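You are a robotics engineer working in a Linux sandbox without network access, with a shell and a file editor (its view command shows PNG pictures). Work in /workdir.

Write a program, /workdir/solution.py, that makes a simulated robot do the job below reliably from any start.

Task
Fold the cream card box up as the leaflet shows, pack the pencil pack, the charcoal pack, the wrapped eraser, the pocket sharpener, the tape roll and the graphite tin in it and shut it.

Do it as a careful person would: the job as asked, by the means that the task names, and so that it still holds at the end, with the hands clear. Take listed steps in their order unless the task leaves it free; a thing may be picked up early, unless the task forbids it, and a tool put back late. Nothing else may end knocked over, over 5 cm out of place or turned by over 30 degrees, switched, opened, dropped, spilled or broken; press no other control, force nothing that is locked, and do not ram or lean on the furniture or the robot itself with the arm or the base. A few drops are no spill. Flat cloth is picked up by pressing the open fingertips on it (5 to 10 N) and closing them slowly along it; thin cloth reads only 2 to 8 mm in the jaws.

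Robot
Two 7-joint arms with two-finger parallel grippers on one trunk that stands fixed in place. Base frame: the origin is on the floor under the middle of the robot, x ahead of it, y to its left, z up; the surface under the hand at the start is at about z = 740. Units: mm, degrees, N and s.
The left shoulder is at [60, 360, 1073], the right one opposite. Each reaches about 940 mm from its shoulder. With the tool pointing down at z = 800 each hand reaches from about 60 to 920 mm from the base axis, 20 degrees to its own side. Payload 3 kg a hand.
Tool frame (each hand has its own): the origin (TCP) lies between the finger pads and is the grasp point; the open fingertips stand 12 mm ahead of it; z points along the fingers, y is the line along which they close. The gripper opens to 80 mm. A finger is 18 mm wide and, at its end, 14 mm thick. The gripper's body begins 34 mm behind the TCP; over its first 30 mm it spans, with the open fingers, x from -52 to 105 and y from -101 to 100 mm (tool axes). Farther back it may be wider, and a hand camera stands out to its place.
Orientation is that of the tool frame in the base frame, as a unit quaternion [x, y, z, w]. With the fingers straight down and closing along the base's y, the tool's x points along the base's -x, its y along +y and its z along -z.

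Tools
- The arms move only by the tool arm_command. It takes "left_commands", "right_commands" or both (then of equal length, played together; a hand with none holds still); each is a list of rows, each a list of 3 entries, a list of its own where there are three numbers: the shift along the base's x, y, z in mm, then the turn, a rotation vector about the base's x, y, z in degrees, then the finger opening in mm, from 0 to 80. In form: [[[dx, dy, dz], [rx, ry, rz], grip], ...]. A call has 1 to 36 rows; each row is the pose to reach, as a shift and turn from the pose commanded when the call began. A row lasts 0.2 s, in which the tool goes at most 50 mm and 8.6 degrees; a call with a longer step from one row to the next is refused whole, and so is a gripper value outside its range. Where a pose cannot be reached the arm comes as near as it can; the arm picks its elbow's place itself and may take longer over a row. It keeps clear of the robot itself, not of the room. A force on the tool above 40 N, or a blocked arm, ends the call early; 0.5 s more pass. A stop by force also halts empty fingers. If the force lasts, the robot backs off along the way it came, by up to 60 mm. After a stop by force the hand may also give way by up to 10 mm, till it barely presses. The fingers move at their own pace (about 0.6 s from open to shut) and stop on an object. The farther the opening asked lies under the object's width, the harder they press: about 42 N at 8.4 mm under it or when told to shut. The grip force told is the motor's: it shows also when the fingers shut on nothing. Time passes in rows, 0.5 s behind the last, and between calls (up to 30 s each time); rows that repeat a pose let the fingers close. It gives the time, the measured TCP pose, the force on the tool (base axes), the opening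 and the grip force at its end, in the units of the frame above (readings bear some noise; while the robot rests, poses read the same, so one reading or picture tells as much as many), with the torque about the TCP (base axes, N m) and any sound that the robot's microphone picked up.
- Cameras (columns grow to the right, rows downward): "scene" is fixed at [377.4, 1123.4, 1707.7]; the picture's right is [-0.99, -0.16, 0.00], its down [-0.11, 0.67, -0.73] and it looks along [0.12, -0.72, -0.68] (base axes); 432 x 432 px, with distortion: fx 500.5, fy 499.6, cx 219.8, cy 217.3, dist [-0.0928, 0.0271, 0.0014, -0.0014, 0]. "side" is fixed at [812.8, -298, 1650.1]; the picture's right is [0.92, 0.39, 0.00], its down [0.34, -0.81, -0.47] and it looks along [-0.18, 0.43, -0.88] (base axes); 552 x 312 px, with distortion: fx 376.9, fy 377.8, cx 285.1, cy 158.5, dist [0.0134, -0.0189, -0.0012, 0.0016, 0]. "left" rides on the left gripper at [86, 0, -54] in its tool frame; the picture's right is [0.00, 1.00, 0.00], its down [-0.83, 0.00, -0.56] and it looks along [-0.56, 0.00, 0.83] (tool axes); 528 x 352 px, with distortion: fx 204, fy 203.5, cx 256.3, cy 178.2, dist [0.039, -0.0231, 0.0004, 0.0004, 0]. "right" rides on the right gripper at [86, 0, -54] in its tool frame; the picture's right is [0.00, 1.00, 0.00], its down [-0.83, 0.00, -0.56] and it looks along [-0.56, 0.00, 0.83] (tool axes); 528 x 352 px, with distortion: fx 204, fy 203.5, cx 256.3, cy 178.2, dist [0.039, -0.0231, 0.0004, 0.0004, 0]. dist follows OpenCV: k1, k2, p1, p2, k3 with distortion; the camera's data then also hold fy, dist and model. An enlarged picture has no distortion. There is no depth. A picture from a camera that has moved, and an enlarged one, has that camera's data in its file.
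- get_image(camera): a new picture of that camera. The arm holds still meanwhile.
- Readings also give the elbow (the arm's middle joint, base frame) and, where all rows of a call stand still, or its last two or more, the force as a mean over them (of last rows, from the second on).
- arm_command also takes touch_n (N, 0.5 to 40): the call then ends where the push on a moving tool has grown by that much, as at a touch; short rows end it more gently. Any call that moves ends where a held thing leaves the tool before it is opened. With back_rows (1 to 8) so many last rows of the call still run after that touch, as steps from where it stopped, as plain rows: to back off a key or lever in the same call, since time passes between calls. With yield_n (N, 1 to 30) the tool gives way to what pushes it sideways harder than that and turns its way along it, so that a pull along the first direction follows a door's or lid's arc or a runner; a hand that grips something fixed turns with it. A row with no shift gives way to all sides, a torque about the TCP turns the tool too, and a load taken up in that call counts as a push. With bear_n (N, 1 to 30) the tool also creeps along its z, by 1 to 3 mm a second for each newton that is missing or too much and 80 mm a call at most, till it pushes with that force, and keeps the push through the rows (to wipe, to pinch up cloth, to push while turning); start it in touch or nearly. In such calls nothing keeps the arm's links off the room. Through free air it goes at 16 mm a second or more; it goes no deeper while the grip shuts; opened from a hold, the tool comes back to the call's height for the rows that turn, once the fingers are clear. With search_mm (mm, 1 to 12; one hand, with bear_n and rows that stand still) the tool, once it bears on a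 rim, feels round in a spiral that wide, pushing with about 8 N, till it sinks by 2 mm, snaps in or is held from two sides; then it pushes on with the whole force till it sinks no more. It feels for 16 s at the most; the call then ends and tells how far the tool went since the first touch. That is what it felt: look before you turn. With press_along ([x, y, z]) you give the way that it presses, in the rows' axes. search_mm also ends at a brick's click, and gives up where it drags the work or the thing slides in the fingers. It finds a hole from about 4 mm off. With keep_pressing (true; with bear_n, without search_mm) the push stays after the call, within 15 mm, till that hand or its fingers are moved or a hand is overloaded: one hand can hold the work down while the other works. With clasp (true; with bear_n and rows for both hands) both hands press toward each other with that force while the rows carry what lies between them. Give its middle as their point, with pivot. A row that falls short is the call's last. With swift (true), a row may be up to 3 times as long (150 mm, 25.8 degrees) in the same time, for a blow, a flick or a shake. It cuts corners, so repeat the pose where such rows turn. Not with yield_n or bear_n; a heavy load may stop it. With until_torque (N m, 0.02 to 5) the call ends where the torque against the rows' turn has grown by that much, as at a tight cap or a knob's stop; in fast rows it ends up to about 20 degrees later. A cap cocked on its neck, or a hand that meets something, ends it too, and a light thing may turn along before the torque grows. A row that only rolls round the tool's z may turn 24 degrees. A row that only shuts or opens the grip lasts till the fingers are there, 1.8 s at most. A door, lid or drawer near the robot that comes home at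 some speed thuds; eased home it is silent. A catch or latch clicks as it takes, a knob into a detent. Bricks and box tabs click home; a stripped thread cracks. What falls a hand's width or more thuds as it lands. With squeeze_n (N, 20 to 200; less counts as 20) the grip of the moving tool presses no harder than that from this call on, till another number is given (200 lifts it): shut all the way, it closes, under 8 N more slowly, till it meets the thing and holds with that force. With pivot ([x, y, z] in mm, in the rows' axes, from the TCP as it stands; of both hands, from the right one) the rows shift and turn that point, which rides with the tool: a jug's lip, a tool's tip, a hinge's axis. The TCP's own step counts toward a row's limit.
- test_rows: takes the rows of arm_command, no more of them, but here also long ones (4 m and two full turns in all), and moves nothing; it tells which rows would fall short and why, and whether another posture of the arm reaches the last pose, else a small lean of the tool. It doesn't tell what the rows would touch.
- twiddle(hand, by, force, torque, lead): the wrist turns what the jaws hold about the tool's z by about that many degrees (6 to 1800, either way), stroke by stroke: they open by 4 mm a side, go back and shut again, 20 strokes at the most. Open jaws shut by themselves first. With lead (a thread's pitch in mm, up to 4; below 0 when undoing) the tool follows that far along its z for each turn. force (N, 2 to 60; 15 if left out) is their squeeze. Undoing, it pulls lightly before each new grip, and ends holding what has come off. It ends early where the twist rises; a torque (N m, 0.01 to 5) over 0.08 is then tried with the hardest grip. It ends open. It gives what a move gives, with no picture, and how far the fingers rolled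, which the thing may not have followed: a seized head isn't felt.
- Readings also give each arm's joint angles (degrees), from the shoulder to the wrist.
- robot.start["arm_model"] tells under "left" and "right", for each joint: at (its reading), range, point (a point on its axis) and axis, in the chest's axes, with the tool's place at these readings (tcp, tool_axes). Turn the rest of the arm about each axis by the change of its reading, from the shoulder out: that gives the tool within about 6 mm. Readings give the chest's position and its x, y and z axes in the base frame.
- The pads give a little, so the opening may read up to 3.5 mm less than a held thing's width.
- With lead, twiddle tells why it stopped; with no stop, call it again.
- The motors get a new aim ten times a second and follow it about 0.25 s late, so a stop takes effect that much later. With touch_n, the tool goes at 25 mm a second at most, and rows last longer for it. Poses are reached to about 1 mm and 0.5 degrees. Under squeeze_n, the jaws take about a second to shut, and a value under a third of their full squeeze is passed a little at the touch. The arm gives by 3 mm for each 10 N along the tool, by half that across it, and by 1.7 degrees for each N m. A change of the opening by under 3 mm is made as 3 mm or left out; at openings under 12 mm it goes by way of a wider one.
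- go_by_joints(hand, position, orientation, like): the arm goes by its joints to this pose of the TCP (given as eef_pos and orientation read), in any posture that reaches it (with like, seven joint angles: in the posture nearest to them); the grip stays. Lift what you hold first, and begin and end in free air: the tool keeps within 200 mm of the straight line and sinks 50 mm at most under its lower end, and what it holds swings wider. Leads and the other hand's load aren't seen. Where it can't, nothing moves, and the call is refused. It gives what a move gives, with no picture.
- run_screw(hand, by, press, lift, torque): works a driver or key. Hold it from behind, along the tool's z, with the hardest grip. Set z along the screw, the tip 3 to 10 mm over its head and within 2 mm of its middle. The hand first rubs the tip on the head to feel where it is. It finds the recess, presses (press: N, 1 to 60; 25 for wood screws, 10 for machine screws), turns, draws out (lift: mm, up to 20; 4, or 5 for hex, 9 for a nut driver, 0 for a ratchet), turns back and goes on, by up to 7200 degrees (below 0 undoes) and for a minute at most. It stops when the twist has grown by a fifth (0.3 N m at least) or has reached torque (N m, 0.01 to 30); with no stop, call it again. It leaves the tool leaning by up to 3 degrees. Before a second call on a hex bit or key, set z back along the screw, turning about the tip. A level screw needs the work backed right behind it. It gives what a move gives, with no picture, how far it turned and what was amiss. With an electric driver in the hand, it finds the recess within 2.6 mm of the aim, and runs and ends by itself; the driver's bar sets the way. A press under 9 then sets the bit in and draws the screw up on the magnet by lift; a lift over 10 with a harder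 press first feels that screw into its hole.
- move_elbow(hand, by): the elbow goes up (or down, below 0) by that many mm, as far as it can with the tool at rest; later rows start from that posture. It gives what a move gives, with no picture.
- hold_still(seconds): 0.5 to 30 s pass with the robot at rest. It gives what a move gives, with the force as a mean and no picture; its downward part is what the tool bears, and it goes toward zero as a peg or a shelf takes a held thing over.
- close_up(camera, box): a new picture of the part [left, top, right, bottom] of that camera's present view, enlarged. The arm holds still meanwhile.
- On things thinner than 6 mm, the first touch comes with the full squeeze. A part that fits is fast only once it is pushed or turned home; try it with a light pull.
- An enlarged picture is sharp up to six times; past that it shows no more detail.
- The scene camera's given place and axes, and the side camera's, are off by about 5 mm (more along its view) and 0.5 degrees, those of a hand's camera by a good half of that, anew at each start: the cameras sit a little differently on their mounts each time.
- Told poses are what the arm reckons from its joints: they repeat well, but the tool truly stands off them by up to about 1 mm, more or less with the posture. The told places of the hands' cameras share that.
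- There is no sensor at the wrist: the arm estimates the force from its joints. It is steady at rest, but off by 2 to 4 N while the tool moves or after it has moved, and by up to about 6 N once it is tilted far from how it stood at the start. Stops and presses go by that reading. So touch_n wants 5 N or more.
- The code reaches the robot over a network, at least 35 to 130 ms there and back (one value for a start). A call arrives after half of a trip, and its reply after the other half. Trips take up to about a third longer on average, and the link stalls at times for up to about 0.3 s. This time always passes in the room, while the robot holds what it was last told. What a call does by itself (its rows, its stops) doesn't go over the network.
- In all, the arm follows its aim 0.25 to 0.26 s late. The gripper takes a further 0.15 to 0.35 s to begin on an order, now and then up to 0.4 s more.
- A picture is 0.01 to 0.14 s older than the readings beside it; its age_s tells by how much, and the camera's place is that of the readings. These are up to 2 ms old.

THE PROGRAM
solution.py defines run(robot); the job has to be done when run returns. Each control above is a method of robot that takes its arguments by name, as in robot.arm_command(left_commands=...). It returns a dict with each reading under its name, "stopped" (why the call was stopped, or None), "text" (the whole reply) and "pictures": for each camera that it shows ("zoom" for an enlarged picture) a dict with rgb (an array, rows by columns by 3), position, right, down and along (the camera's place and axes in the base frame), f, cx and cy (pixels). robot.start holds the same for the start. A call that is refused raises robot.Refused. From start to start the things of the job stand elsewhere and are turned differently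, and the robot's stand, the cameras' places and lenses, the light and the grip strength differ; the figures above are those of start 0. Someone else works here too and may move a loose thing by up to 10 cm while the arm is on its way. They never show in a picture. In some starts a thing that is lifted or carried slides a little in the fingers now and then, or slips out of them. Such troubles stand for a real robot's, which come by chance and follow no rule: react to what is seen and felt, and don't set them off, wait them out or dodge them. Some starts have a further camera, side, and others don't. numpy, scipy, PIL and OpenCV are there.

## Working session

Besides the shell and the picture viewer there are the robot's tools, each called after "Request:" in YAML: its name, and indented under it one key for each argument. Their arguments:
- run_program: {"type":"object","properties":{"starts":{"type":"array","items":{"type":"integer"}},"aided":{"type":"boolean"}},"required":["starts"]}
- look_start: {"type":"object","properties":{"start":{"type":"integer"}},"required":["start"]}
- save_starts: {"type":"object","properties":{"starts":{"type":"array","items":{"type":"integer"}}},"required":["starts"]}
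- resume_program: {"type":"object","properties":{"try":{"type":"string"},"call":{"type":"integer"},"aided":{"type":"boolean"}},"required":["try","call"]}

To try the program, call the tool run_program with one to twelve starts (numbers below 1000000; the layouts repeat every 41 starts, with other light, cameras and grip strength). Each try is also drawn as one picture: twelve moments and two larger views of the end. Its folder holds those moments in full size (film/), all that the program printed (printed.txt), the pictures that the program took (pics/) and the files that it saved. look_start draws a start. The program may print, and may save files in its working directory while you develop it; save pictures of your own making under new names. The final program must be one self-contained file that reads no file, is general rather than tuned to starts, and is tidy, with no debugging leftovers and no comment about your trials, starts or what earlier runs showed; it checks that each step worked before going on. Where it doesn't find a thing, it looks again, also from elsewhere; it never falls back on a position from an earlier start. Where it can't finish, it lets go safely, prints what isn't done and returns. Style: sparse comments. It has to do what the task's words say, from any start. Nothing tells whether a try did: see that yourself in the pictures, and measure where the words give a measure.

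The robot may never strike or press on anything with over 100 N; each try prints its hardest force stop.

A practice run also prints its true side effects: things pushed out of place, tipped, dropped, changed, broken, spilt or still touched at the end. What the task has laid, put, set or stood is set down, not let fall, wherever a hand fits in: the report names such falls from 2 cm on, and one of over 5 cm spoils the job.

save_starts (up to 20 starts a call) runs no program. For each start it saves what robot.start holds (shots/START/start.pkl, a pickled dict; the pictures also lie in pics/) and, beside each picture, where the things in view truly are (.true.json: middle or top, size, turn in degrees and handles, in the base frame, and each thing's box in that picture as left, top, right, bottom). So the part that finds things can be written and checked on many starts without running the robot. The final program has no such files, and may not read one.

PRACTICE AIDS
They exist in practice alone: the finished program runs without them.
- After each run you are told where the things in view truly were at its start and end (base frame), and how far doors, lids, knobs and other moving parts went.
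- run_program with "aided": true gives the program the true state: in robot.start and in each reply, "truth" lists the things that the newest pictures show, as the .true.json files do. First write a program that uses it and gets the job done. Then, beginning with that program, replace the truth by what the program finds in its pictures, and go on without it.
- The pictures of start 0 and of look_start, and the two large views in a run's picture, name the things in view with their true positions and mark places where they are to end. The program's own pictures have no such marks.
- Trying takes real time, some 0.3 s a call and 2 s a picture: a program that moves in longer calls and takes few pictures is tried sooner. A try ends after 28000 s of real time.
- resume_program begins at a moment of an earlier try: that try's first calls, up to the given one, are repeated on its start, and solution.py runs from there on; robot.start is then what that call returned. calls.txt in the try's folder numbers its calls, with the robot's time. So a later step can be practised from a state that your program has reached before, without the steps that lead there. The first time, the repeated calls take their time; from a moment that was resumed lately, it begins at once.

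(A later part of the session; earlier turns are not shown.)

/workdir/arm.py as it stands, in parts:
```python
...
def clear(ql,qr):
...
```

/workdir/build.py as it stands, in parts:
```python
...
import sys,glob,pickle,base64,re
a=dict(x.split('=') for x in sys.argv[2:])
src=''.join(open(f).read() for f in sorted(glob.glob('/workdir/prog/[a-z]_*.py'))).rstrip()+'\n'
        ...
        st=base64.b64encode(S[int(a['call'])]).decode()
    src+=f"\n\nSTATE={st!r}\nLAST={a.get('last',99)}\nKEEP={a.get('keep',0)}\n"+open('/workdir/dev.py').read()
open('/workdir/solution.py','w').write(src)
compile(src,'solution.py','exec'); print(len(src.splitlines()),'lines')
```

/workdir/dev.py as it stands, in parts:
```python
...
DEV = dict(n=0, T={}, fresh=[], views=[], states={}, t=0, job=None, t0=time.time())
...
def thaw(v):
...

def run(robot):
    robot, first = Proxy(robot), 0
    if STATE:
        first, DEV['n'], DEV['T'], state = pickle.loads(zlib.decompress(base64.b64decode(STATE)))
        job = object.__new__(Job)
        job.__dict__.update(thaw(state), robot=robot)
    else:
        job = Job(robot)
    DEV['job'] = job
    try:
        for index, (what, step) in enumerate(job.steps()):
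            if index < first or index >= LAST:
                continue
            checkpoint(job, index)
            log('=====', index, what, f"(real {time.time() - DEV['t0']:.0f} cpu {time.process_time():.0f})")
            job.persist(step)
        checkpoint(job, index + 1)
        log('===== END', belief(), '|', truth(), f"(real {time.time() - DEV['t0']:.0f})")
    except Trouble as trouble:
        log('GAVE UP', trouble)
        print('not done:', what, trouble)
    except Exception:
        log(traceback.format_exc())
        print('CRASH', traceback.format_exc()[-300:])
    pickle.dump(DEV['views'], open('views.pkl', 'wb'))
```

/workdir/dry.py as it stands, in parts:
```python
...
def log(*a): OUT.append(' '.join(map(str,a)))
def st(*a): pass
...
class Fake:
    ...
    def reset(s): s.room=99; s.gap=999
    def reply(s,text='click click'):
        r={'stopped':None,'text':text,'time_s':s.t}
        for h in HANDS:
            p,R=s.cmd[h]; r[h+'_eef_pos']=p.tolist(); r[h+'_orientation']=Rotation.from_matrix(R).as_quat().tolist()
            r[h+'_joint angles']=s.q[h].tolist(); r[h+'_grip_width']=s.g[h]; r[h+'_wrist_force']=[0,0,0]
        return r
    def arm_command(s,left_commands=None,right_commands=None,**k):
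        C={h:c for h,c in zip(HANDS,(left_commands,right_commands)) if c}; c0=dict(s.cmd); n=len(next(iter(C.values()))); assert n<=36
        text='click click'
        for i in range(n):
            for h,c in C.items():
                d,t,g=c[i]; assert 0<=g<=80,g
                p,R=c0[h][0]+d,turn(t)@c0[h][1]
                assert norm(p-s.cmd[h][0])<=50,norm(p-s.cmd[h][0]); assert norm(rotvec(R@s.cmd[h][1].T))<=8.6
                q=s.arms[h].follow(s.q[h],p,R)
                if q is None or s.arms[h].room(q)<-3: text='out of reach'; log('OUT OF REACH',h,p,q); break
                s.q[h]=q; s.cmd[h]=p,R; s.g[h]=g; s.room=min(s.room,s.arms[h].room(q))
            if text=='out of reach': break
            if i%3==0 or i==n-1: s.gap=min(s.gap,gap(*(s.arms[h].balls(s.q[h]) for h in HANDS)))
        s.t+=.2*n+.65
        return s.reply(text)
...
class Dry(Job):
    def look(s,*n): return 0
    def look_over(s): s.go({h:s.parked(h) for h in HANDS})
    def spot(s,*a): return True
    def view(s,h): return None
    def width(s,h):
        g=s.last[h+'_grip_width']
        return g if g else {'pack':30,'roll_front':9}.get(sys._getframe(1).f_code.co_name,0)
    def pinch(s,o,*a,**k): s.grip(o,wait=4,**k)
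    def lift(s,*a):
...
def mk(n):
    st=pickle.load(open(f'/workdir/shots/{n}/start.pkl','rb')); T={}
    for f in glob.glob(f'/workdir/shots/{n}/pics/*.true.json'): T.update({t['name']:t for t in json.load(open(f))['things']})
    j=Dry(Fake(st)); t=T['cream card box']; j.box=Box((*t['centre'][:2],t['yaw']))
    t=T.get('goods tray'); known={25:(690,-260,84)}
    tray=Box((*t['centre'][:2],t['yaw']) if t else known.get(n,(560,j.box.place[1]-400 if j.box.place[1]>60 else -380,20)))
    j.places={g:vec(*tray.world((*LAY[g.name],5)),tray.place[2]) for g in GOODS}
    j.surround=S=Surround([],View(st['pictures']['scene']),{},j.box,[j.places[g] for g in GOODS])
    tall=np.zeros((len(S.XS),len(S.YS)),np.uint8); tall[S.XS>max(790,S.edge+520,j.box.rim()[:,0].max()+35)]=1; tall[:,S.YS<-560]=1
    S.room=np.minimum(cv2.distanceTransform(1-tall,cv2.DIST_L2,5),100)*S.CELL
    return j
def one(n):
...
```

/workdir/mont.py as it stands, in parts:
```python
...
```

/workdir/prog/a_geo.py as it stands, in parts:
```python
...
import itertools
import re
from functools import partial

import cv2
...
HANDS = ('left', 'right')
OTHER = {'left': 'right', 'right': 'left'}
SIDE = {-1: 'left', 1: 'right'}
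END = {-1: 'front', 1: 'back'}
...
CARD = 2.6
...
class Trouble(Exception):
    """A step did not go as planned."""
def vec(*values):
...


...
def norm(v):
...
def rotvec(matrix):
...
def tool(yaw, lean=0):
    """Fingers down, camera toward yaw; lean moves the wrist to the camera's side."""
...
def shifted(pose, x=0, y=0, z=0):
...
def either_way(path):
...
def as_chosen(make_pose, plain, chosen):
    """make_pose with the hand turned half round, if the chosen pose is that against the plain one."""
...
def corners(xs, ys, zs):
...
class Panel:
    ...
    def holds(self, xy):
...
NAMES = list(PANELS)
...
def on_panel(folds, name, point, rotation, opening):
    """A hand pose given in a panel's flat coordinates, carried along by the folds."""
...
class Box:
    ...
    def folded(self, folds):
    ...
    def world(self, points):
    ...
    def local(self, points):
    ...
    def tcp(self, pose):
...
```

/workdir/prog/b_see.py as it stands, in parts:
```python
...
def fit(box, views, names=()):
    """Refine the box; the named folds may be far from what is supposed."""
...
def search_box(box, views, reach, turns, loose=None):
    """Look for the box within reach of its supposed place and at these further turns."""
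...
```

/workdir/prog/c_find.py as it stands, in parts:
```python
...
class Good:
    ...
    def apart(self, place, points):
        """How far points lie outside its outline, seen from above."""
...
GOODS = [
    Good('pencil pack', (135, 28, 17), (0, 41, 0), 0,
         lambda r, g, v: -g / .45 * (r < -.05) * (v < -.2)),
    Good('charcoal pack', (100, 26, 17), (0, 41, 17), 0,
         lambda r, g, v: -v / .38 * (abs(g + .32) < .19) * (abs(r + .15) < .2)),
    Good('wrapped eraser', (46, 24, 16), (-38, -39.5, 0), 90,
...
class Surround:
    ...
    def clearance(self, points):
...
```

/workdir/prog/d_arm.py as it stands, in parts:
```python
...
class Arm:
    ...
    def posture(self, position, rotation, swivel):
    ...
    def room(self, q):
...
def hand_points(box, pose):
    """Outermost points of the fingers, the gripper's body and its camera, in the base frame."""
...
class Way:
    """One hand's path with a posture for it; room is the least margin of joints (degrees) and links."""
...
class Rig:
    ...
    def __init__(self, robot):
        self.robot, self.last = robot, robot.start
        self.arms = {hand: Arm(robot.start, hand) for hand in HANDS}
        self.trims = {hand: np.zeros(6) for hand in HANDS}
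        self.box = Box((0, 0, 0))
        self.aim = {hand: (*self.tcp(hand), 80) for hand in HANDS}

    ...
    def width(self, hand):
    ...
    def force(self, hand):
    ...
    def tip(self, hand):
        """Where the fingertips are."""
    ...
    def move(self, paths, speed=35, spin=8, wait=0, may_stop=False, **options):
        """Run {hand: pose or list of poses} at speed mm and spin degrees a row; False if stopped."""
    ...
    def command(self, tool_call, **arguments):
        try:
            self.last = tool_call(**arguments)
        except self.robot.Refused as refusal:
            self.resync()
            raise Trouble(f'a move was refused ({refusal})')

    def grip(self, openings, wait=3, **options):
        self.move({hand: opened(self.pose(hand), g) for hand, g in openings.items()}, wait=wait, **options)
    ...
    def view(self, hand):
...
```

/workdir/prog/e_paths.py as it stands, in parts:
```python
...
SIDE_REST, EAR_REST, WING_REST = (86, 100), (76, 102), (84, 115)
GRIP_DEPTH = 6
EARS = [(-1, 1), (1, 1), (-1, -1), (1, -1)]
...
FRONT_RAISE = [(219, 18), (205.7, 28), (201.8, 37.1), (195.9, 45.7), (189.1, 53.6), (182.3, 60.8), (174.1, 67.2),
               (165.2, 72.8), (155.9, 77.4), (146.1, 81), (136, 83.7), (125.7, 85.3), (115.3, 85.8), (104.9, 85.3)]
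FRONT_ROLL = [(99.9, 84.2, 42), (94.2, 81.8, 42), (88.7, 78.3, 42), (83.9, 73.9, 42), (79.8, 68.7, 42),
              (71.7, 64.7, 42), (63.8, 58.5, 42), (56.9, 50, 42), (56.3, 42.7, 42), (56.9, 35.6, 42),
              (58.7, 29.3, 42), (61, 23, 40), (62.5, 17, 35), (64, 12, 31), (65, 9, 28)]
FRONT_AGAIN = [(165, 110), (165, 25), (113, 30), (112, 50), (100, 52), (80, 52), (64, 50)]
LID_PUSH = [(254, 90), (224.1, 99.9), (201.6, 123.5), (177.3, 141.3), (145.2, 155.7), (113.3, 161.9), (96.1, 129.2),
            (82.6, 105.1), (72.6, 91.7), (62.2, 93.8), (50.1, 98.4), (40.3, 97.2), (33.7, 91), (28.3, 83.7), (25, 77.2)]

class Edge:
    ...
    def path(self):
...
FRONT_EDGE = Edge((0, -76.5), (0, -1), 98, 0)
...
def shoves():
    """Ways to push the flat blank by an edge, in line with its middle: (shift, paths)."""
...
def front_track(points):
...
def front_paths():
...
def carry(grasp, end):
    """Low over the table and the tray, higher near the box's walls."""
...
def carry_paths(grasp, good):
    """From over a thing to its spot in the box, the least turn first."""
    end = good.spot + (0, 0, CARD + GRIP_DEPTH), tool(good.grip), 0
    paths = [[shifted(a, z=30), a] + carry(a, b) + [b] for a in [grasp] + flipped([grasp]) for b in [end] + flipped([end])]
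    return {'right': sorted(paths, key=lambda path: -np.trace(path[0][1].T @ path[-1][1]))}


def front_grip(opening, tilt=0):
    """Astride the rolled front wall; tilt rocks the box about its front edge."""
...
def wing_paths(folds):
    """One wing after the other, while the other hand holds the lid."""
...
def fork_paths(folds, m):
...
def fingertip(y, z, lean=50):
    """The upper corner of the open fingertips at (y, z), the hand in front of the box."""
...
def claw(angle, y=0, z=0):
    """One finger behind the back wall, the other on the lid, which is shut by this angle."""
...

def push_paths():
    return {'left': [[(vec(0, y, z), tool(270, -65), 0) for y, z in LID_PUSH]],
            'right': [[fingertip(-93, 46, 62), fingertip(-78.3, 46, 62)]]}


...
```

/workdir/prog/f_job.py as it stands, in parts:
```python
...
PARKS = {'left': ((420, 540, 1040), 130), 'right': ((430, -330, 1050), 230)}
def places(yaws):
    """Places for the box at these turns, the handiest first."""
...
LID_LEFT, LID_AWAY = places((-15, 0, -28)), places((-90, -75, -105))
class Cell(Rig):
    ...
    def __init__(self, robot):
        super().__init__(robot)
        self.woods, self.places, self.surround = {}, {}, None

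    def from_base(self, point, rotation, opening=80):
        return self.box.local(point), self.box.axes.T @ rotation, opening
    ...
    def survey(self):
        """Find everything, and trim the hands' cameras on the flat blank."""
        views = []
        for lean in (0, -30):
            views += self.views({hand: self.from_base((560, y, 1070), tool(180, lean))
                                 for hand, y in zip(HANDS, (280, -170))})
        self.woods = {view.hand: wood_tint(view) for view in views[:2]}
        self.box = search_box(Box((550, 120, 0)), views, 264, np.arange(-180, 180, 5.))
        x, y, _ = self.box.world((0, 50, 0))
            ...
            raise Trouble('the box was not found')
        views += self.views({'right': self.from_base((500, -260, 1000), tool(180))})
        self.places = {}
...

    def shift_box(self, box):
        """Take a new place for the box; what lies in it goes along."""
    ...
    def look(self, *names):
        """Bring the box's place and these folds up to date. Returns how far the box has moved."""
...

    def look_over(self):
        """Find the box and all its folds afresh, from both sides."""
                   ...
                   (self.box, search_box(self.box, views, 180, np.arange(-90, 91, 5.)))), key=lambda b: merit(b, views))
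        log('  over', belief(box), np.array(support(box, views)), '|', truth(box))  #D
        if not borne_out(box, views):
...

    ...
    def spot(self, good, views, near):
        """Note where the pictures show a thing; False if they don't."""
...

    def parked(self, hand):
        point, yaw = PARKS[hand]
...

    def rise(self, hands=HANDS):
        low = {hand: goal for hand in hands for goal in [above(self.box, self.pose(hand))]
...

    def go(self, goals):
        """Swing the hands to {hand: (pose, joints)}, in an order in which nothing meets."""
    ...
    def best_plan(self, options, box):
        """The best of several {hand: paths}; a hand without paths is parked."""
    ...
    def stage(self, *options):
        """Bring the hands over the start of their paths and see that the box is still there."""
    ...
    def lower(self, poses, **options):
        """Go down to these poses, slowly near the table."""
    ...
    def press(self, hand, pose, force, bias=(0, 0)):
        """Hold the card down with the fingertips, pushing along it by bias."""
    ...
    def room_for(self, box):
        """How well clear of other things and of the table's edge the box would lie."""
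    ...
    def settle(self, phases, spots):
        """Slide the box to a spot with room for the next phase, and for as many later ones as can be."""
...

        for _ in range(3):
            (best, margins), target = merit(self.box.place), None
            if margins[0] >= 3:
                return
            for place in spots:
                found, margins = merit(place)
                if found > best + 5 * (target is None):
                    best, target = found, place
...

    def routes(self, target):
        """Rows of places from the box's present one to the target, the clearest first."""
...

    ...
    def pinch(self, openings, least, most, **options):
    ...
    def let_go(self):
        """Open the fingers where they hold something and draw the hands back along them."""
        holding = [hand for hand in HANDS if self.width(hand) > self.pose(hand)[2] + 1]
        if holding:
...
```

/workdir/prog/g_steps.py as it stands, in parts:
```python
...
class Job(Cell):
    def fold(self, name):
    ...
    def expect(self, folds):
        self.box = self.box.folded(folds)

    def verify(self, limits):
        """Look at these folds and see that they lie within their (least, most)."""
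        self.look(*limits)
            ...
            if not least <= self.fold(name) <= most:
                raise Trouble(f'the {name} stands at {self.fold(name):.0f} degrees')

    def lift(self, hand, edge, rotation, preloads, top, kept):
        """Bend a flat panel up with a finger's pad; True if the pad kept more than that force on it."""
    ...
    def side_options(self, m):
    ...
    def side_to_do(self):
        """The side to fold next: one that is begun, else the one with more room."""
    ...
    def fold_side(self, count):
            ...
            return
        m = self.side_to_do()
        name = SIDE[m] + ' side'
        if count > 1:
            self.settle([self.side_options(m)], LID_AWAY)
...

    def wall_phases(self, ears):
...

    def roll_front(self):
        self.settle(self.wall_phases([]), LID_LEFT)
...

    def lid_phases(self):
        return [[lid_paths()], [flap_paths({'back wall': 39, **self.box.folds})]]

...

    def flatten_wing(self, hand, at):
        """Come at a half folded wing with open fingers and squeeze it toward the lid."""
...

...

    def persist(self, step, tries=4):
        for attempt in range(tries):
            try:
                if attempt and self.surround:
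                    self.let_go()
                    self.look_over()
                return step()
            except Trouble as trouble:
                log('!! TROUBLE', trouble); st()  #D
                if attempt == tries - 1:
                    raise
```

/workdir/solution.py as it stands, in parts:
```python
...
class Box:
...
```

```bash
cd /workdir; cp -r prog /tmp/prog_bak_ctx10; cat > /tmp/ed.py <<'EOF'
def rd(f): return open('/workdir/prog/'+f).read()
def wr(f,s): open('/workdir/prog/'+f,'w').write(s)
def rep(f,a,b,n=1):
    s=rd(f); assert s.count(a)==n,(f,a,s.count(a)); wr(f,s.replace(a,b))
def sub(f,a,z,b):
    """replace from a up to (not including) z; z None = to the end"""
    s=rd(f); assert s.count(a)==1,(f,a,s.count(a)); i=s.index(a); j=len(s) if z is None else s.index(z,i+len(a)); wr(f,s[:i]+b+s[j:])
EOF
cat > /tmp/e1.py <<'EOF'
exec(open('/tmp/ed.py').read())
E,F,G='e_paths.py','f_job.py','g_steps.py'
rep(E,'''LID_PUSH = [(254, 90), (224.1, 99.9), (201.6, 123.5), (177.3, 141.3), (145.2, 155.7), (113.3, 161.9), (96.1, 129.2),
''','''LID_PUSH = [(224.1, 99.9), (201.6, 123.5), (177.3, 141.3), (145.2, 155.7), (113.3, 161.9), (96.1, 129.2),
''')
sub(E,'def push_paths():',None,'''STOPPER = [fingertip(-93, 46, 62), fingertip(-78.3, 46, 62)]


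def push_paths(folds):
    _, y, z = on_panel(folds, 'lid', vec(0, 258, -32), np.eye(3), 0)[0]
    track = [(y + 8, max(z, 50))] + [point for point in LID_PUSH if point[0] < max(y - 2, 100)]
    return {'left': [[(vec(0, y, z), tool(270, -65), 0) for y, z in track]], 'right': [STOPPER]}


def tuck_paths():
    return {'left': either_way([claw(50, 150), claw(50, 70), claw(50), claw(67), claw(67), claw(90)]),
            'right': [STOPPER + STOPPER[1:] + [fingertip(-90, 93), fingertip(-56, 84), fingertip(-57, 66)]]}


''')

rep(F,'''        self.woods, self.places, self.surround = {}, {}, None
''','''        self.woods, self.places, self.surround = {}, {}, None
        self.unsure, self.loaded, self.attempt = set(), False, 0
''')
rep(F,'''        views = []
        for lean in (0, -30):
            views += self.views({hand: self.from_base((560, y, 1070), tool(180, lean))
''','''        views, shift = [], vec(*((0, 0), (70, -60), (-70, 60))[self.attempt % 3], 0)
        for lean in (0, -30):
            views += self.views({hand: self.from_base(shift + (560, y, 1070), tool(180, lean))
''')
rep(F,"self.from_base((500, -260, 1000), tool(180))})","self.from_base(shift + (500, -260, 1000), tool(180))})")
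sub(F,'    def look_over(self):','        log(\'  over\'','''    def lookout(self, hand, point, yaw):
        """The pictures of both hands, with one at this point and the other parked."""
        self.go({hand: self.station(hand, point, yaw), OTHER[hand]: self.parked(OTHER[hand])})
        return [self.view(hand) for hand in HANDS]

    def look_over(self):
        """Find the box afresh from both sides, with the folds that were being worked on."""
        x, y, _ = self.box.place
        views = (self.lookout('left', (min(x, 600) - 40, max(y + 80, 20), 1050), 125)
                 + self.lookout('right', (min(x, 600) - 40, min(y - 80, 160), 1050), 235))
        names = [name for name in NAMES if name in self.unsure]
        box = max((fit(box, views, names) for box in (self.box, search_box(self.box, views, 180, np.arange(-90, 91, 5.)))),
                  key=lambda b: merit(b, views))
''')
sub(F,'    def parked(self, hand):','    def rise(','''    def station(self, hand, point, yaw):
        pose = self.from_base(point, tool(yaw))
        joints = self.arms[hand].posture(*self.box.tcp(pose), 15)
        if joints is None:
            raise Trouble('a pose was out of reach')
        return pose, joints

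    def parked(self, hand):
        return self.station(hand, *PARKS[hand])

''')
rep(F,'''    def routes(self, target):''','''    def shove(self, options):
        """Push the flat blank to where the arms have more room for these options."""
        def goal(shift):
            return self.box.at((*self.box.world(shift)[:2], self.box.place[2]))

        def merit(shove):
            box = goal(shove[0])
            least = min(self.room_for(box), box.world((0, 50, 0))[0] - self.surround.edge - 70, 8)
            for phase in (([{hand: shove[1]} for hand in HANDS], self.box), (options, box)):
                if least > 0:
                    margin = self.best_plan(*phase)[0]
                    least = min(least, margin if phase[1] is self.box else max(margin, .5))
            return least - norm(shove[0]) / 200 - norm(box.world((0, 50, 0))[:2] - (560, 150)) / 300

        shift, paths = max(shoves(), key=merit)
        log('  shove', shift, goal(shift).place, f'{merit((shift, paths)):.1f}')  #D
        (hand, (start, end)), = self.stage(*[{hand: paths} for hand in HANDS]).items()
        self.lower({hand: start})
        self.move({hand: end}, speed=8, wait=1)
        self.move({hand: shifted(end, *shift * -5 / norm(shift) + (0, 0, 25))}, speed=10)
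        self.shift_box(goal(shift))
        self.look_over()

    def routes(self, target):''')
rep(F,'''        """Open the fingers where they hold something and draw the hands back along them."""
''','''        """Set down what is carried, open the fingers and draw the hands back along them."""
        if self.loaded and self.width('right') > 12:
            pose = self.pose('right')
            self.move({'right': shifted(pose, z=GRIP_DEPTH - 2 - pose[0][2])}, speed=4, wait=1, touch_n=7)
        self.loaded = False
''')

rep('d_arm.py','''        self.robot, self.last = robot, robot.start
''','''        self.robot, self.last, self.clicks = robot, robot.start, 0
''')
rep('d_arm.py','''            raise Trouble(f'a move was refused ({refusal})')
''','''            raise Trouble(f'a move was refused ({refusal})')
        self.clicks += self.last['text'].count('click')
''')

rep(G,'''        self.box = self.box.folded(folds)

''','''        self.box = self.box.folded(folds)
        self.unsure.update(folds)

''')
rep(G,'''                raise Trouble(f'the {name} stands at {self.fold(name):.0f} degrees')
''','''                raise Trouble(f'the {name} stands at {self.fold(name):.0f} degrees')
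        self.unsure.clear()
''')
rep(G,'''        m = self.side_to_do()
        name = SIDE[m] + ' side'
''','''        for _ in range(3):
            options = self.side_options(-1) + self.side_options(1)
            if max(self.box.folds.values(), default=0) < 10 and self.best_plan(options, self.box)[0] < 3:
                self.shove(options)
        m = self.side_to_do()
        name = SIDE[m] + ' side'
''')
sub(G,'    def roll_front(self):','    def lid_phases(self):','''    def curl_front(self):
        """Raise the front wall with the back of a finger and roll the inner wall over it."""
        if self.fold('wall top') > 35:
            up, over = front_track(FRONT_AGAIN), front_track(FRONT_ROLL[7:])
        else:
            up, over = front_track([(219, 110)] + FRONT_RAISE), front_track(FRONT_ROLL)
        if self.fold('front wall') < 16:
            self.expect({'front wall': 22, 'wall top': 4})
            self.lift('right', FRONT_EDGE, FRONT_EDGE.rotation, (12, 12, 13, 14), 60, 2.5)
        self.move({'right': up[0]}, speed=25)
        self.lower({'right': up[1]}, wait=0)
        self.expect({'front wall': 52, 'wall top': 56, 'inner wall': 40})
        self.move({'right': up[2:]}, speed=8)
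        st('raised')  #D
        self.move({'right': over}, speed=5, wait=3)
        st('rolled')  #D

    def snap_front(self):
        """Pinch the inner wall against the front wall and work upward till its tabs get past the base."""
        for _ in range(4):
            for z in range(9, 22, 3):
                self.move({'right': front_track([(72.5, z, 0)])}, speed=3, wait=4, may_stop=True)
                st(f'z{z}')  #D
                if 6 < self.width('right') <= 11:
                    return self.expect({'front wall': 90, 'wall top': 80, 'inner wall': 100})
            self.move({'right': front_track([(67, 18, 28), FRONT_ROLL[-1]])}, speed=3, wait=3, may_stop=True)
        raise Trouble('the inner wall did not go home')

    def roll_front(self):
        self.settle(self.wall_phases([]), LID_LEFT)
        if self.fold('front wall') < 80:
            self.press('left', self.stage(front_paths())['left'][0], 28, (0, -6))
            self.curl_front()
            self.move({'left': shifted(self.pose('left'), z=4)}, speed=3)
            self.snap_front()
            self.move({'left': shifted(self.pose('left'), z=12)}, speed=4)
            self.move({'left': shifted(self.pose('left'), 0, 100, 100)})
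        else:
            self.lower({'right': self.stage({'right': either_way([front_grip(30)])})['right'][0]})
            self.pinch({'right': 0}, 6, 14)
        astride = self.tip('right'), self.pose('right')[1], 0
        self.move({'right': astride}, wait=6, squeeze_n=20)
        for depth in (3, 6, 9, 12, 15, 17, 19):
            if self.clicks > 1 or self.force('right')[2] > 31:
                break
            self.move({'right': shifted(astride, z=-depth)}, speed=2, wait=3)
            st(f'd{depth}')  #D
        self.move({'right': shifted(astride, z=-3)}, speed=3, wait=1)
        self.grip({'right': 30}, squeeze_n=200)
        self.rise()
        self.verify({'front wall': (84, 96)})
        if not self.clicks:
            raise Trouble('the tabs did not click')

    def find(self, good):
        """Look for a thing where it was last seen, then all over the table."""
        near = self.places[good][:2]
        for x, y, z in [(*near, 960), (*self.box.place[:2], 980), (520, -60, 1070), (480, -380, 1070), (700, -200, 1040)]:
            if self.spot(good, self.lookout('right', (np.clip(x + 20, 400, 700), np.clip(y, -400, 200), z), 180), near):
                return
        raise Trouble(f'the {good.name} was not found')

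    def inside(self, good):
        points = self.box.local(good.points(self.places[good]))
        return (abs(points[:, :2] - (0, 1.7)) < (92, 62)).all()

    def laid(self, good):
        """The place that a thing has at its spot in the box."""
        return vec(*self.box.world(good.spot + (0, 0, CARD)), self.box.place[2])

    def finger_room(self, good, pose):
        """How far the open fingers stay from the other things and from the box's walls."""
        across = np.outer((-1, 1), pose[2] / 2 + vec(0, 7, 14.3)).ravel()
        fingers = corners((-9, 0, 9), across, [0]) @ pose[1].T + pose[0]
        walls = abs((abs(fingers[:, :2] - (0, -39)) - (101, 34)).max(1)) if pose[0][1] < -5 else abs(abs(fingers[:, 0]) - 101)
        return min([walls.min() - 6] + [other.apart(there, self.box.world(fingers)).min() for other, there in self.places.items()
                                        if other is not good and there[2] + other.size[2] > self.places[good][2] + 3])

    def grasp(self, good):
        """The pose astride a thing that leaves the fingers most room."""
        place = self.places[good]
        yaws = self.surround.tray.place[2] + vec(90, 0, 45, 135) if good.round else [place[3] + good.grip]
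        return max((self.from_base(place[:3] + (0, 0, GRIP_DEPTH), tool(yaw), good.width + spare)
                    for spare in (17, 12, 7) for yaw in yaws), key=lambda pose: min(self.finger_room(good, pose), 3))

    def aim_at(self, good, planned):
        """The grasp of a thing as it lies now; None if it is no longer near the planned one."""
        if not self.spot(good, [self.view('right')], self.places[good][:2]):
            return self.find(good)
        pick, = min(either_way([self.grasp(good)]), key=lambda path: norm(path[0][1] - planned[1]).sum())
        if norm(pick[0][:2] - planned[0][:2]) < 25 and norm(rotvec(pick[1] @ planned[1].T)) < 25:
            return pick

    def take(self, good):
        """Pick a thing up and carry it over its spot. Returns the pose that lays it down, or None."""
        self.settle([[carry_paths(self.grasp(other), other)] for other in GOODS[GOODS.index(good):]], LID_LEFT)
        _, pick, *_, end = self.stage(carry_paths(self.grasp(good), good))['right']
        pick = self.aim_at(good, pick)
        if pick:
            self.move({'right': shifted(pick, z=28)}, speed=15, wait=1)
            pick = self.aim_at(good, pick)
        if not pick:
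            return None
        self.move({'right': [shifted(pick, z=28), pick]}, speed=5, wait=1, touch_n=7)
        if self.tip('right')[2] < pick[0][2] + 4:
            self.grip({'right': 0}, wait=6, squeeze_n=20)
            st('gripped')  #D
            self.loaded = self.width('right') > 12
        if self.loaded and self.move({'right': carry(pick, end)}, speed=20, wait=1, may_stop=True) and self.width('right') > 12:
            return end
        log('  not taken'); st()  #D
        self.let_go()

    def put(self, good, end):
        """Lower the thing till it rests; where it catches on something, try nearer the middle."""
        for inward in (0, 5, 10):
            pose = shifted(end, *-inward * np.sign(end[0]) * (1, 1, 0))
            self.move({'right': shifted(pose, z=self.pose('right')[0][2] - pose[0][2])}, speed=5)
            self.move({'right': [shifted(pose, z=z) for z in np.arange(4, -good.spot[2] - 4, -2)]}, speed=5, wait=1, touch_n=7)
            st('down')  #D
            if self.tip('right')[2] < end[0][2] + 10 or inward == 10 or self.width('right') < 12:
                break
            self.move({'right': shifted(self.pose('right'), z=8)}, speed=5)
        self.places[good], self.loaded = self.laid(good), False
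        self.grip({'right': min(80, self.width('right') + 8)}, squeeze_n=200)
        self.rise()
        self.look()
        if not self.spot(good, [self.view('right')], self.places[good][:2]):
            self.find(good)
        if norm(self.places[good][:2] - self.laid(good)[:2]) < 25:
            self.places[good] = self.laid(good)

    def pack(self, good):
        for attempt in range(7):
            astray = norm(self.places[good][:2] - self.laid(good)[:2]) > 12
            if self.inside(good) and (not astray or attempt > 3 or self.finger_room(good, self.grasp(good)) < 0):
                return
            end = self.take(good)
            if end:
                self.put(good, end)
        raise Trouble(f'the {good.name} is not in the box')

''')
sub(G,'    def flatten_wing(self, hand, at):','    def persist(','''    def raise_wings(self):
        names = {hand: f'{hand} wing' for hand in HANDS}
        if all(self.fold(name) > 48 for name in names.values()):
            return
        self.settle([[wing_paths(self.box.folds)]], LID_AWAY)
        self.stage(wing_paths(self.box.folds))
        at = {hand: partial(wing_pose, self.box.folds, m) for m, hand in SIDE.items()}
        angles = {hand: max(12, self.fold(names[hand])) for hand in HANDS}

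        def swing(hand, angle, wait=1):
            self.move({hand: [at[hand](a, 0) for a in np.linspace(angles[hand], angle, 2 + int(abs(angle - angles[hand]) / 8))]},
                      spin=8.5, wait=wait)
            angles[hand] = angle

        self.move({hand: at[hand](20, 70, 90) for hand in HANDS}, speed=25)
        self.move({hand: [at[hand](angles[hand], 70, 80), at[hand](angles[hand], 70)] for hand in HANDS}, speed=15)
        self.pinch({hand: 0 for hand in HANDS}, .5, 8)
        for hand in ('right', 'left'):
            swing(OTHER[hand], min(angles[OTHER[hand]], 44))
            self.expect({names[hand]: 60})
            swing(hand, 108, wait=8)
            st('wing')  #D
        for hand in HANDS:
            swing(hand, 60)
        self.grip({hand: 46 for hand in HANDS})
        self.move({hand: [at[hand](60, 46, 70), at[hand](20, 70, 90)] for hand in HANDS}, speed=15, wait=1)
        self.verify({name: (48, WING_REST[1]) for name in names.values()})

    def flatten_wing(self, m):
        """Come at a half folded wing with open fingers and squeeze it toward the lid, which the other hand holds."""
        worker, holder, name = SIDE[m], SIDE[-m], SIDE[m] + ' wing'
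        if self.fold(name) >= WING_REST[0]:
            return
        self.raise_wings()
        self.settle([[fork_paths(self.box.folds, m)]], LID_AWAY)
        self.stage(fork_paths(self.box.folds, m))
        at, (clear, hold) = partial(wing_pose, self.box.folds, m), fork_paths(self.box.folds, m)[holder][0]
        self.move({worker: at(20, 70, 90), holder: clear}, speed=20)
        self.move({holder: hold}, speed=12)
        self.pinch({holder: 0}, .5, 8)
        self.expect({name: 98})
        self.move({worker: [at(30, 46, 60), at(0, 46, 40, 4)]}, speed=15)
        self.move({worker: at(0, 46, -12, 4)}, speed=5, wait=1)
        st('d12')  #D
        self.move({worker: at(0, 26, -12, 11)}, speed=3, wait=3)
        self.move({worker: at(0, 26, -28, 11)}, speed=4, wait=1)
        st('d28')  #D
        self.grip({worker: 15})
        self.move({worker: at(0, 15, -28, 4)}, speed=3, wait=8)
        st('flat')  #D
        self.grip({worker: 30})
        self.move({worker: [at(0, 30, -15, 10), at(0, 30, 45, 10)]}, speed=8, wait=1)
        st('out')  #D
        self.grip({holder: 50})
        self.move({worker: at(20, 70, 90), holder: clear}, speed=15, wait=1)
        self.verify({name: WING_REST})

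    def bend_lid(self):
        """Push the lid over once, so that its crease keeps enough of a bend for the fingers to span it."""
        for m in SIDE:
            self.flatten_wing(m)
        if self.fold('lid') > 24 and self.fold('back wall') + self.fold('lid') > 72:
            return
        self.settle([[push_paths(self.box.folds)], [tuck_paths()]], LID_LEFT)
        push = self.stage(push_paths(self.box.folds))['left']
        self.lower({'left': push[0], 'right': STOPPER[0]}, speed=14)
        self.move({'left': push[1], 'right': STOPPER[1]}, speed=8, wait=1)
        self.expect({'back wall': 52, 'lid': 33})
        self.move({'left': push[2:-3]}, speed=10, wait=1)
        free = self.move({'left': push[-3:]}, speed=4, wait=8, touch_n=22)
        st('pushed')  #D
        self.move({'left': [shifted(push[-1], 0, y, z) for y, z in ((30, 20), (80, 40), (150, 50))]}, speed=12)
        self.move({'right': STOPPER[0]}, speed=12)
        self.rise()
        if not free:
            self.box = self.box.folded({f'{side} wing': 80 for side in HANDS})
            raise Trouble('the wings did not go in')
        self.verify({'back wall': (35, 80), 'lid': (24, 70)})

    def shut(self):
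        if self.fold('back wall') < 80 or self.fold('lid') < 84:
            self.bend_lid()
        self.settle([[tuck_paths()]], LID_LEFT)
        paths = self.stage(tuck_paths())
        at = as_chosen(claw, claw(50), paths['left'][0])
        self.lower({hand: path[0] for hand, path in paths.items()}, speed=14)
        self.move({'left': at(50, 135), 'right': STOPPER[1]}, speed=8, wait=1)
        self.expect({'back wall': 58, 'lid': 40, 'flap': self.fold('flap')})
        self.move({'left': at(50)}, speed=8, wait=1)
        st('c50')  #D
        self.move({'left': [at(a, -1) for a in (56, 62, 67)]}, speed=4, spin=3, wait=2)
        st('c67')  #D
        self.move({'right': [fingertip(-108, 46, 62), fingertip(-105, 90), fingertip(-90, 93)]}, speed=10)
        self.move({'right': [fingertip(*p) for p in ((-83, 92), (-74, 88), (-65, 85), (-56, 84))]}, speed=2.5, wait=2)
        st('tucked')  #D
        self.move({'left': [at(73, -1), at(79, -1)], 'right': [fingertip(-57, 75), fingertip(-57, 66)]},
                  speed=2.5, spin=1.5, wait=2)
        st('d79')  #D
        self.move({'right': fingertip(-90, 70)}, speed=5)
        self.move({'left': [at(85, -1), at(92, -1)]}, speed=3, spin=2, wait=4)
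        st('c92')  #D
        self.expect({'back wall': 88, 'lid': 92, 'flap': 88})
        self.move({'left': [at(90, 10, 10), at(90, 90, 100)], 'right': [fingertip(-110, 75), fingertip(-150, 110)]},
                  speed=15, wait=10)
        self.verify({'back wall': (80, 96), 'lid': (84, 102), 'flap': (70, 125)})

    def steps(self):
        return [('find the box and the goods', self.survey),
                *[(f'fold side {count}', partial(self.fold_side, count)) for count in (1, 2)],
                *[(f'fold the {SIDE[m]} {END[e]} ear', partial(self.fold_ear, m, e)) for m, e in EARS],
                ('roll the front wall over', self.roll_front),
                *[(f'pack the {good.name}', partial(self.pack, good)) for good in GOODS],
                ('raise the lid', self.raise_lid), ('fold the flap', self.crease_flap), ('raise the wings', self.raise_wings),
                *[(f'fold the {SIDE[m]} wing in', partial(self.flatten_wing, m)) for m in SIDE],
                ('bend the lid', self.bend_lid), ('shut the lid', self.shut)]

''')
sub(G,'    def persist(',None,'''    def persist(self, step, tries=4):
        for self.attempt in range(tries):
            try:
                if self.attempt and self.surround:
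                    self.let_go()
                    self.look_over()
                return step()
            except Trouble as trouble:
                log('!! TROUBLE', trouble); st()  #D
                if self.attempt == tries - 1:
                    raise
''')
wr('h_run.py','''

def run(robot):
    job = Job(robot)
    to_do = job.steps()
    try:
        while to_do:
            job.persist(to_do[0][1])
            to_do.pop(0)
        print('The box is folded, packed and shut.')
    except Trouble as trouble:
        print(f'Stopped because {trouble}. Not done:', '; '.join(what for what, _ in to_do))
    finally:
        with suppress(Trouble):
            job.let_go()
''')
rep('a_geo.py','import re\n','import re\nfrom contextlib import suppress\n')
EOF
python3 /tmp/e1.py && python3 - <<'EOF'
import re
s=open('/workdir/dry.py').read()
s=s.replace("{'pack':30,'roll_front':9}","{'take':30,'put':30,'snap_front':9}")
s=s.replace("    def look_over(s): s.go({h:s.parked(h) for h in HANDS})\n","    def look_over(s):\n        x,y,_=s.box.place; s.lookout('left',(min(x,600)-40,max(y+80,20),1050),125); s.lookout('right',(min(x,600)-40,min(y-80,160),1050),235)\n")
s=s.replace("'click click'","''").replace("s.t+=.2*n+.65","s.t+=.2*n+.65; text=text or ('click' if k.get('squeeze_n')==20 else '')")
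open('/workdir/dry.py','w').write(s)
s=open('/workdir/dev.py').read()
s=s.replace("""        job.__dict__.update(thaw(state), robot=robot)
""","""        job.__dict__.update(dict(unsure=set(), loaded=False, attempt=0, clicks=2 * (first > 7)), **{'robot': robot})
        job.__dict__.update(thaw(state))
        job.surround.__dict__.setdefault('wall', -530)
        first = FIRST or first
        if AT:
            DEV['n'], DEV['job'], job.last = AT, job, robot.start
            job.aim = {h: (*job.tcp(h), min(80, job.width(h))) for h in HANDS}
            exec(SETUP)
""")
open('/workdir/dev.py','w').write(s)
s=open('/workdir/build.py').read()
s=s.replace("KEEP={a.get('keep',0)}\\n","KEEP={a.get('keep',0)}\\nFIRST={a.get('first',0)}\\nAT={a.get('at',0)}\\nSETUP={a.get('setup','')!r}\\n").replace("x.split('=')","x.split('=',1)")
open('/workdir/build.py','w').write(s)
EOF
cd /workdir; python3 build.py dev && export OMP_NUM_THREADS=1 && time python3 dry.py 0 8 11 16 24 34
```

```text
1897 lines
0 edge 337 t 358 cpu 15 >520,240,-15 >560,120,0 !!8:the arms have no room 
8 edge 272 t 359 cpu 21 >520,200,-15 >440,240,-15 !!8:the arms have no room 
11 edge 372 t 406 cpu 20 >520,200,-90 >520,200,-15 >560,200,0 !!8:the arms have no room 
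16 edge 377 t 31 cpu 4 !!1:a pose was out of reach 
24 edge 377 t 402 cpu 23 >520,200,-90 >520,240,-15 >520,160,0 !!8:the arms have no room 
34 edge 302 t 364 cpu 24 >520,200,-15 >560,200,0 !!8:the arms have no room 
real	1m0.548s
user	1m48.118s
sys	0m0.144s
```

```bash
cd /workdir; cat > /tmp/e2.py <<'EOF'
exec(open('/tmp/ed.py').read())
E,F,G='e_paths.py','f_job.py','g_steps.py'
rep(E,"[[shifted(a, z=30), a] + carry(a, b) + [b] for","[[shifted(a, z=28)] + carry(a, b) + [b] for")
rep(G,"        _, pick, *_, end = self.stage","        pick, *_, end = self.stage")
EOF
python3 /tmp/e2.py; export OMP_NUM_THREADS=1;  time python3 dry.py 0 8 11 24 34;  python3 dry.py -v 16
```

```text
0 edge 337 t 777 cpu 17 >520,240,-15 >520,200,-90 >520,200,-15 
8 edge 272 t 474 cpu 13 >520,200,-15 >520,200,0 !!12:the arms have no room 
11 edge 372 t 826 cpu 24 >520,200,-90 >520,200,-15 >520,200,-90 >520,200,-15 
24 edge 377 t 817 cpu 28 >520,200,-90 >520,240,-15 >520,200,-90 >520,200,-15 
34 edge 302 t 796 cpu 16 >520,200,-15 >520,200,-90 >520,200,-15 
16 edge 377 t 31 cpu 4 !!1:a pose was out of reach 
== 1 fold side 1 0
  stage 5 [ 44.  56.  15.  61. -16.  63. -48.] [ -48.   59.   60.   91.  -22.   68. -147.]
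  go ['left', 'right'] 25
OUT OF REACH right [566.6 269.8 754.8] [ 48.1  85.5  12.8  25.5 -15.3  67.5 -52.5]
!! TROUBLE a pose was out of reach
real	0m53.569s
user	1m37.925s
sys	0m0.128s
```

```bash
cd /workdir; cat > /tmp/t.py <<'EOF'
import sys; sys.argv=['x']
exec(open('/workdir/dry.py').read().split("if __name__")[0])
j=mk(8); print(j.surround.tray.place,j.surround.wall)
j.box=Box((520,200,0),{'left side':90,'right side':90,'front wall':90})
g=GOODS[4]; print(j.places[g])
for g in GOODS[3:]:
  for path in carry_paths(j.grasp(g),g)['right']:
    clear=j.surround.clearance(np.vstack([hand_points(j.box,p) for p in path]))
    print(g.name,f'{clear:.0f}',[(round(w.room),w.joints.round() if w.joints is not None else None) for sw in (0,30,60) for w in [Way(j.arms['right'],j.box,path,sw,j.surround.wall)]])
import glob
for n in range(40):
    T={}
    for f in glob.glob(f'/workdir/shots/{n}/pics/*.true.json'): T.update({t['name']:t for t in json.load(open(f))['things']})
    t=T.get('goods tray')
    print(n,t and (t['centre'],t['yaw']),end='; ')
EOF
OMP_NUM_THREADS=1 python3 /tmp/t.py; python3 mont.py 2 600 shots/8/pics/*scene.png shots/8/pics/*right.png
```

```text
[ 553.1 -382.5   56. ] -656.775082457783
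[ 601.4 -471.2  745.    56. ]
pocket sharpener 13 [(-14, array([  0.,  11.,   0., 129.,  -0.,  41.,  34.])), (-26, array([-29.,  12.,  30., 128.,  -9.,  41.,  41.])), (-35, array([-59.,  21.,  60., 127., -27.,  45.,  53.]))]
pocket sharpener 13 [(24, array([   0.,   11.,    0.,  128.,   -0.,   41., -146.])), (26, array([ -29.,   12.,   30.,  128.,   -9.,   41., -139.])), (27, array([ -59.,   21.,   60.,  127.,  -27.,   45., -127.]))]
pocket sharpener 13 [(0, array([   0.,   11.,    0.,  128.,   -0.,   41., -146.])), (8, array([ -29.,   12.,   30.,  128.,   -9.,   41., -139.])), (12, array([ -59.,   21.,   60.,  127.,  -27.,   45., -127.]))]
pocket sharpener 13 [(24, array([  0.,  11.,   0., 129.,  -0.,  41.,  34.])), (27, array([-29.,  12.,  30., 128.,  -9.,  41.,  41.])), (26, array([-59.,  21.,  60., 127., -27.,  45.,  53.]))]
tape roll -5 [(-21, array([-12.,  12.,   0., 126.,  -0.,  42.,  22.])), (-34, array([-41.,  14.,  30., 126., -11.,  42.,  30.])), (-45, array([-70.,  24.,  60., 125., -29.,  46.,  43.]))]
tape roll -5 [(22, array([ -12.,   12.,    0.,  126.,   -0.,   42., -158.])), (24, array([ -41.,   14.,   30.,  126.,  -11.,   42., -150.])), (6, array([ -70.,   24.,   60.,  125.,  -29.,   46., -137.]))]
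tape roll -5 [(8, array([ -12.,   12.,    0.,  126.,   -0.,   42., -158.])), (17, array([ -41.,   14.,   30.,  126.,  -11.,   42., -150.])), (6, array([ -70.,   24.,   60.,  125.,  -29.,   46., -137.]))]
tape roll -5 [(22, array([-12.,  12.,   0., 126.,  -0.,  42.,  22.])), (26, array([-41.,  14.,  30., 126., -11.,  42.,  30.])), (6, array([-70.,  24.,  60., 125., -29.,  46.,  43.]))]
graphite tin 13 [(-16, array([ -3.,  19.,   0., 117.,   0.,  45.,  31.])), (-27, array([-32.,  21.,  30., 117., -15.,  46.,  41.])), (-37, array([-58.,  34.,  60., 115., -38.,  53.,  56.]))]
graphite tin 13 [(29, array([  -3.,   19.,    0.,  117.,    0.,   45., -149.])), (31, array([ -32.,   21.,   30.,  117.,  -15.,   46., -139.])), (11, array([ -58.,   34.,   60.,  115.,  -38.,   53., -124.]))]
graphite tin 13 [(0, array([  -3.,   19.,    0.,  117.,    0.,   45., -149.])), (7, array([ -32.,   21.,   30.,  117.,  -15.,   46., -139.])), (11, array([ -58.,   34.,   60.,  115.,  -38.,   53., -124.]))]
graphite tin 13 [(29, array([ -3.,  19.,   0., 117.,   0.,  45.,  31.])), (28, array([-32.,  21.,  30., 117., -15.,  46.,  41.])), (11, array([-58.,  34.,  60., 115., -38.,  53.,  56.]))]
0 ([516.0, -115.0, 746.0], -106.0); 1 ([586.0, -180.0, 746.0], 124.0); 2 ([551.0, -161.0, 746.0], 105.0); 3 ([607.0, -150.0, 746.0], 161.0); 4 ([480.0, -272.0, 746.0], -104.0); 5 ([520.0, -263.0, 746.0], -104.0); 6 None; 7 ([582.0, -273.0, 746.0], -86.0); 8 ([552.0, -380.0, 746.0], 56.0); 9 ([578.0, -216.0, 746.0], -178.0); 10 ([561.0, -229.0, 746.0], 10.0); 11 ([629.0, -171.0, 746.0], -155.0); 12 None; 13 ([662.0, -209.0, 746.0], 167.0); 14 ([610.0, -163.0, 746.0], 103.0); 15 None; 16 ([527.0, -179.0, 746.0], 8.0); 17 None; 18 ([545.0, -152.0, 746.0], -133.0); 19 ([498.0, -279.0, 746.0], -78.0); 20 ([659.0, -231.0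, 746.0], 26.0); 21 ([538.0, -319.0, 746.0], -1.0); 22 ([562.0, -326.0, 746.0], 178.0); 23 ([528.0, -214.0, 746.0], -153.0); 24 ([595.0, -114.0, 746.0], -103.0); 25 None; 26 None; 27 None; 28 ([460.0, -338.0, 746.0], -146.0); 29 ([486.0, -254.0, 746.0], -179.0); 30 ([522.0, -360.0, 746.0], 99.0); 31 ([535.0, -257.0, 746.0], -100.0); 32 ([589.0, -150.0, 746.0], -73.0); 33 ([562.0, -90.0, 746.0], 93.0); 34 None; 35 ([649.0, -135.0, 746.0], -72.0); 36 ([523.0, -182.0, 746.0], 157.0); 37 ([426.0, -181.0, 746.0], 46.0); 38 ([592.0, -190.0, 746.0], -176.0); 39 ([522.0, -342.0, 746.0], 139.0); 
```

View /tmp/m.png

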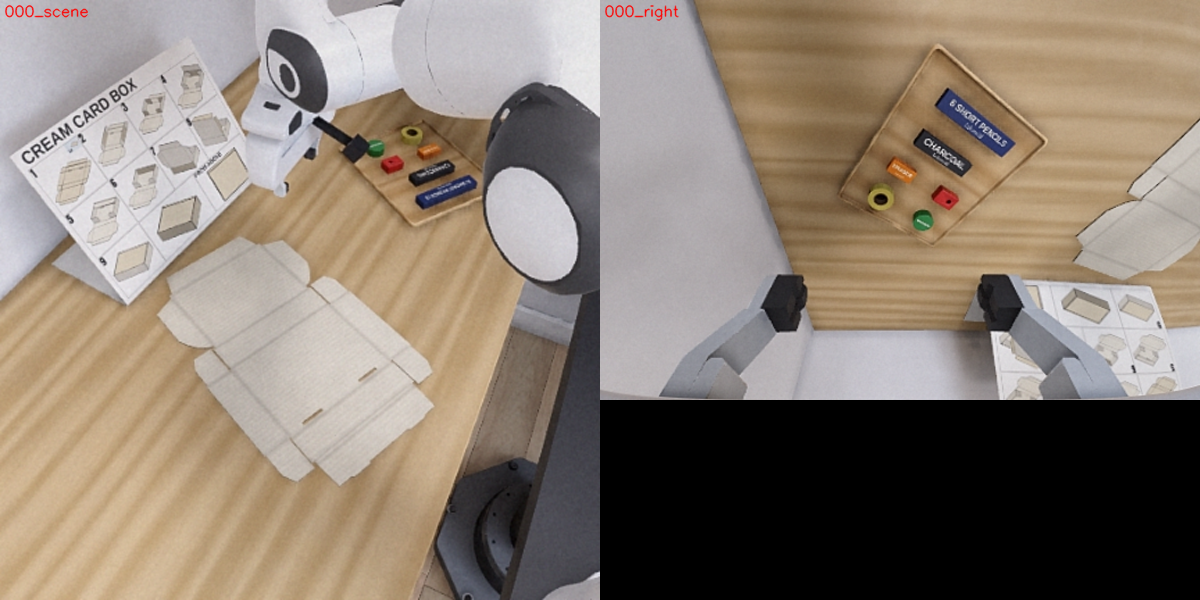

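```bash
cd /workdir; sed -i 's/tall\[:,S.YS<-560\]=1/tall[:,S.YS<min(-560,S.wall)]=1/' dry.py; cat > /tmp/e2.py <<'EOF'
exec(open('/tmp/ed.py').read())
E,F,G='e_paths.py','f_job.py','g_steps.py'
rep(G,"self.best_plan(options, self.box)[0] < 3:\n                self.shove","self.best_plan(options, self.box)[0] < 6:\n                self.shove")
EOF
python3 /tmp/e2.py; export OMP_NUM_THREADS=1; (python3 dry.py > /tmp/dry_all.txt 2>&1 &) ; python3 build.py dev run=061_start2 call=375; ls runs | tail -5
```

```text
1897 lines
060_start25
061_start0
061_start10
061_start2
061_start25
```

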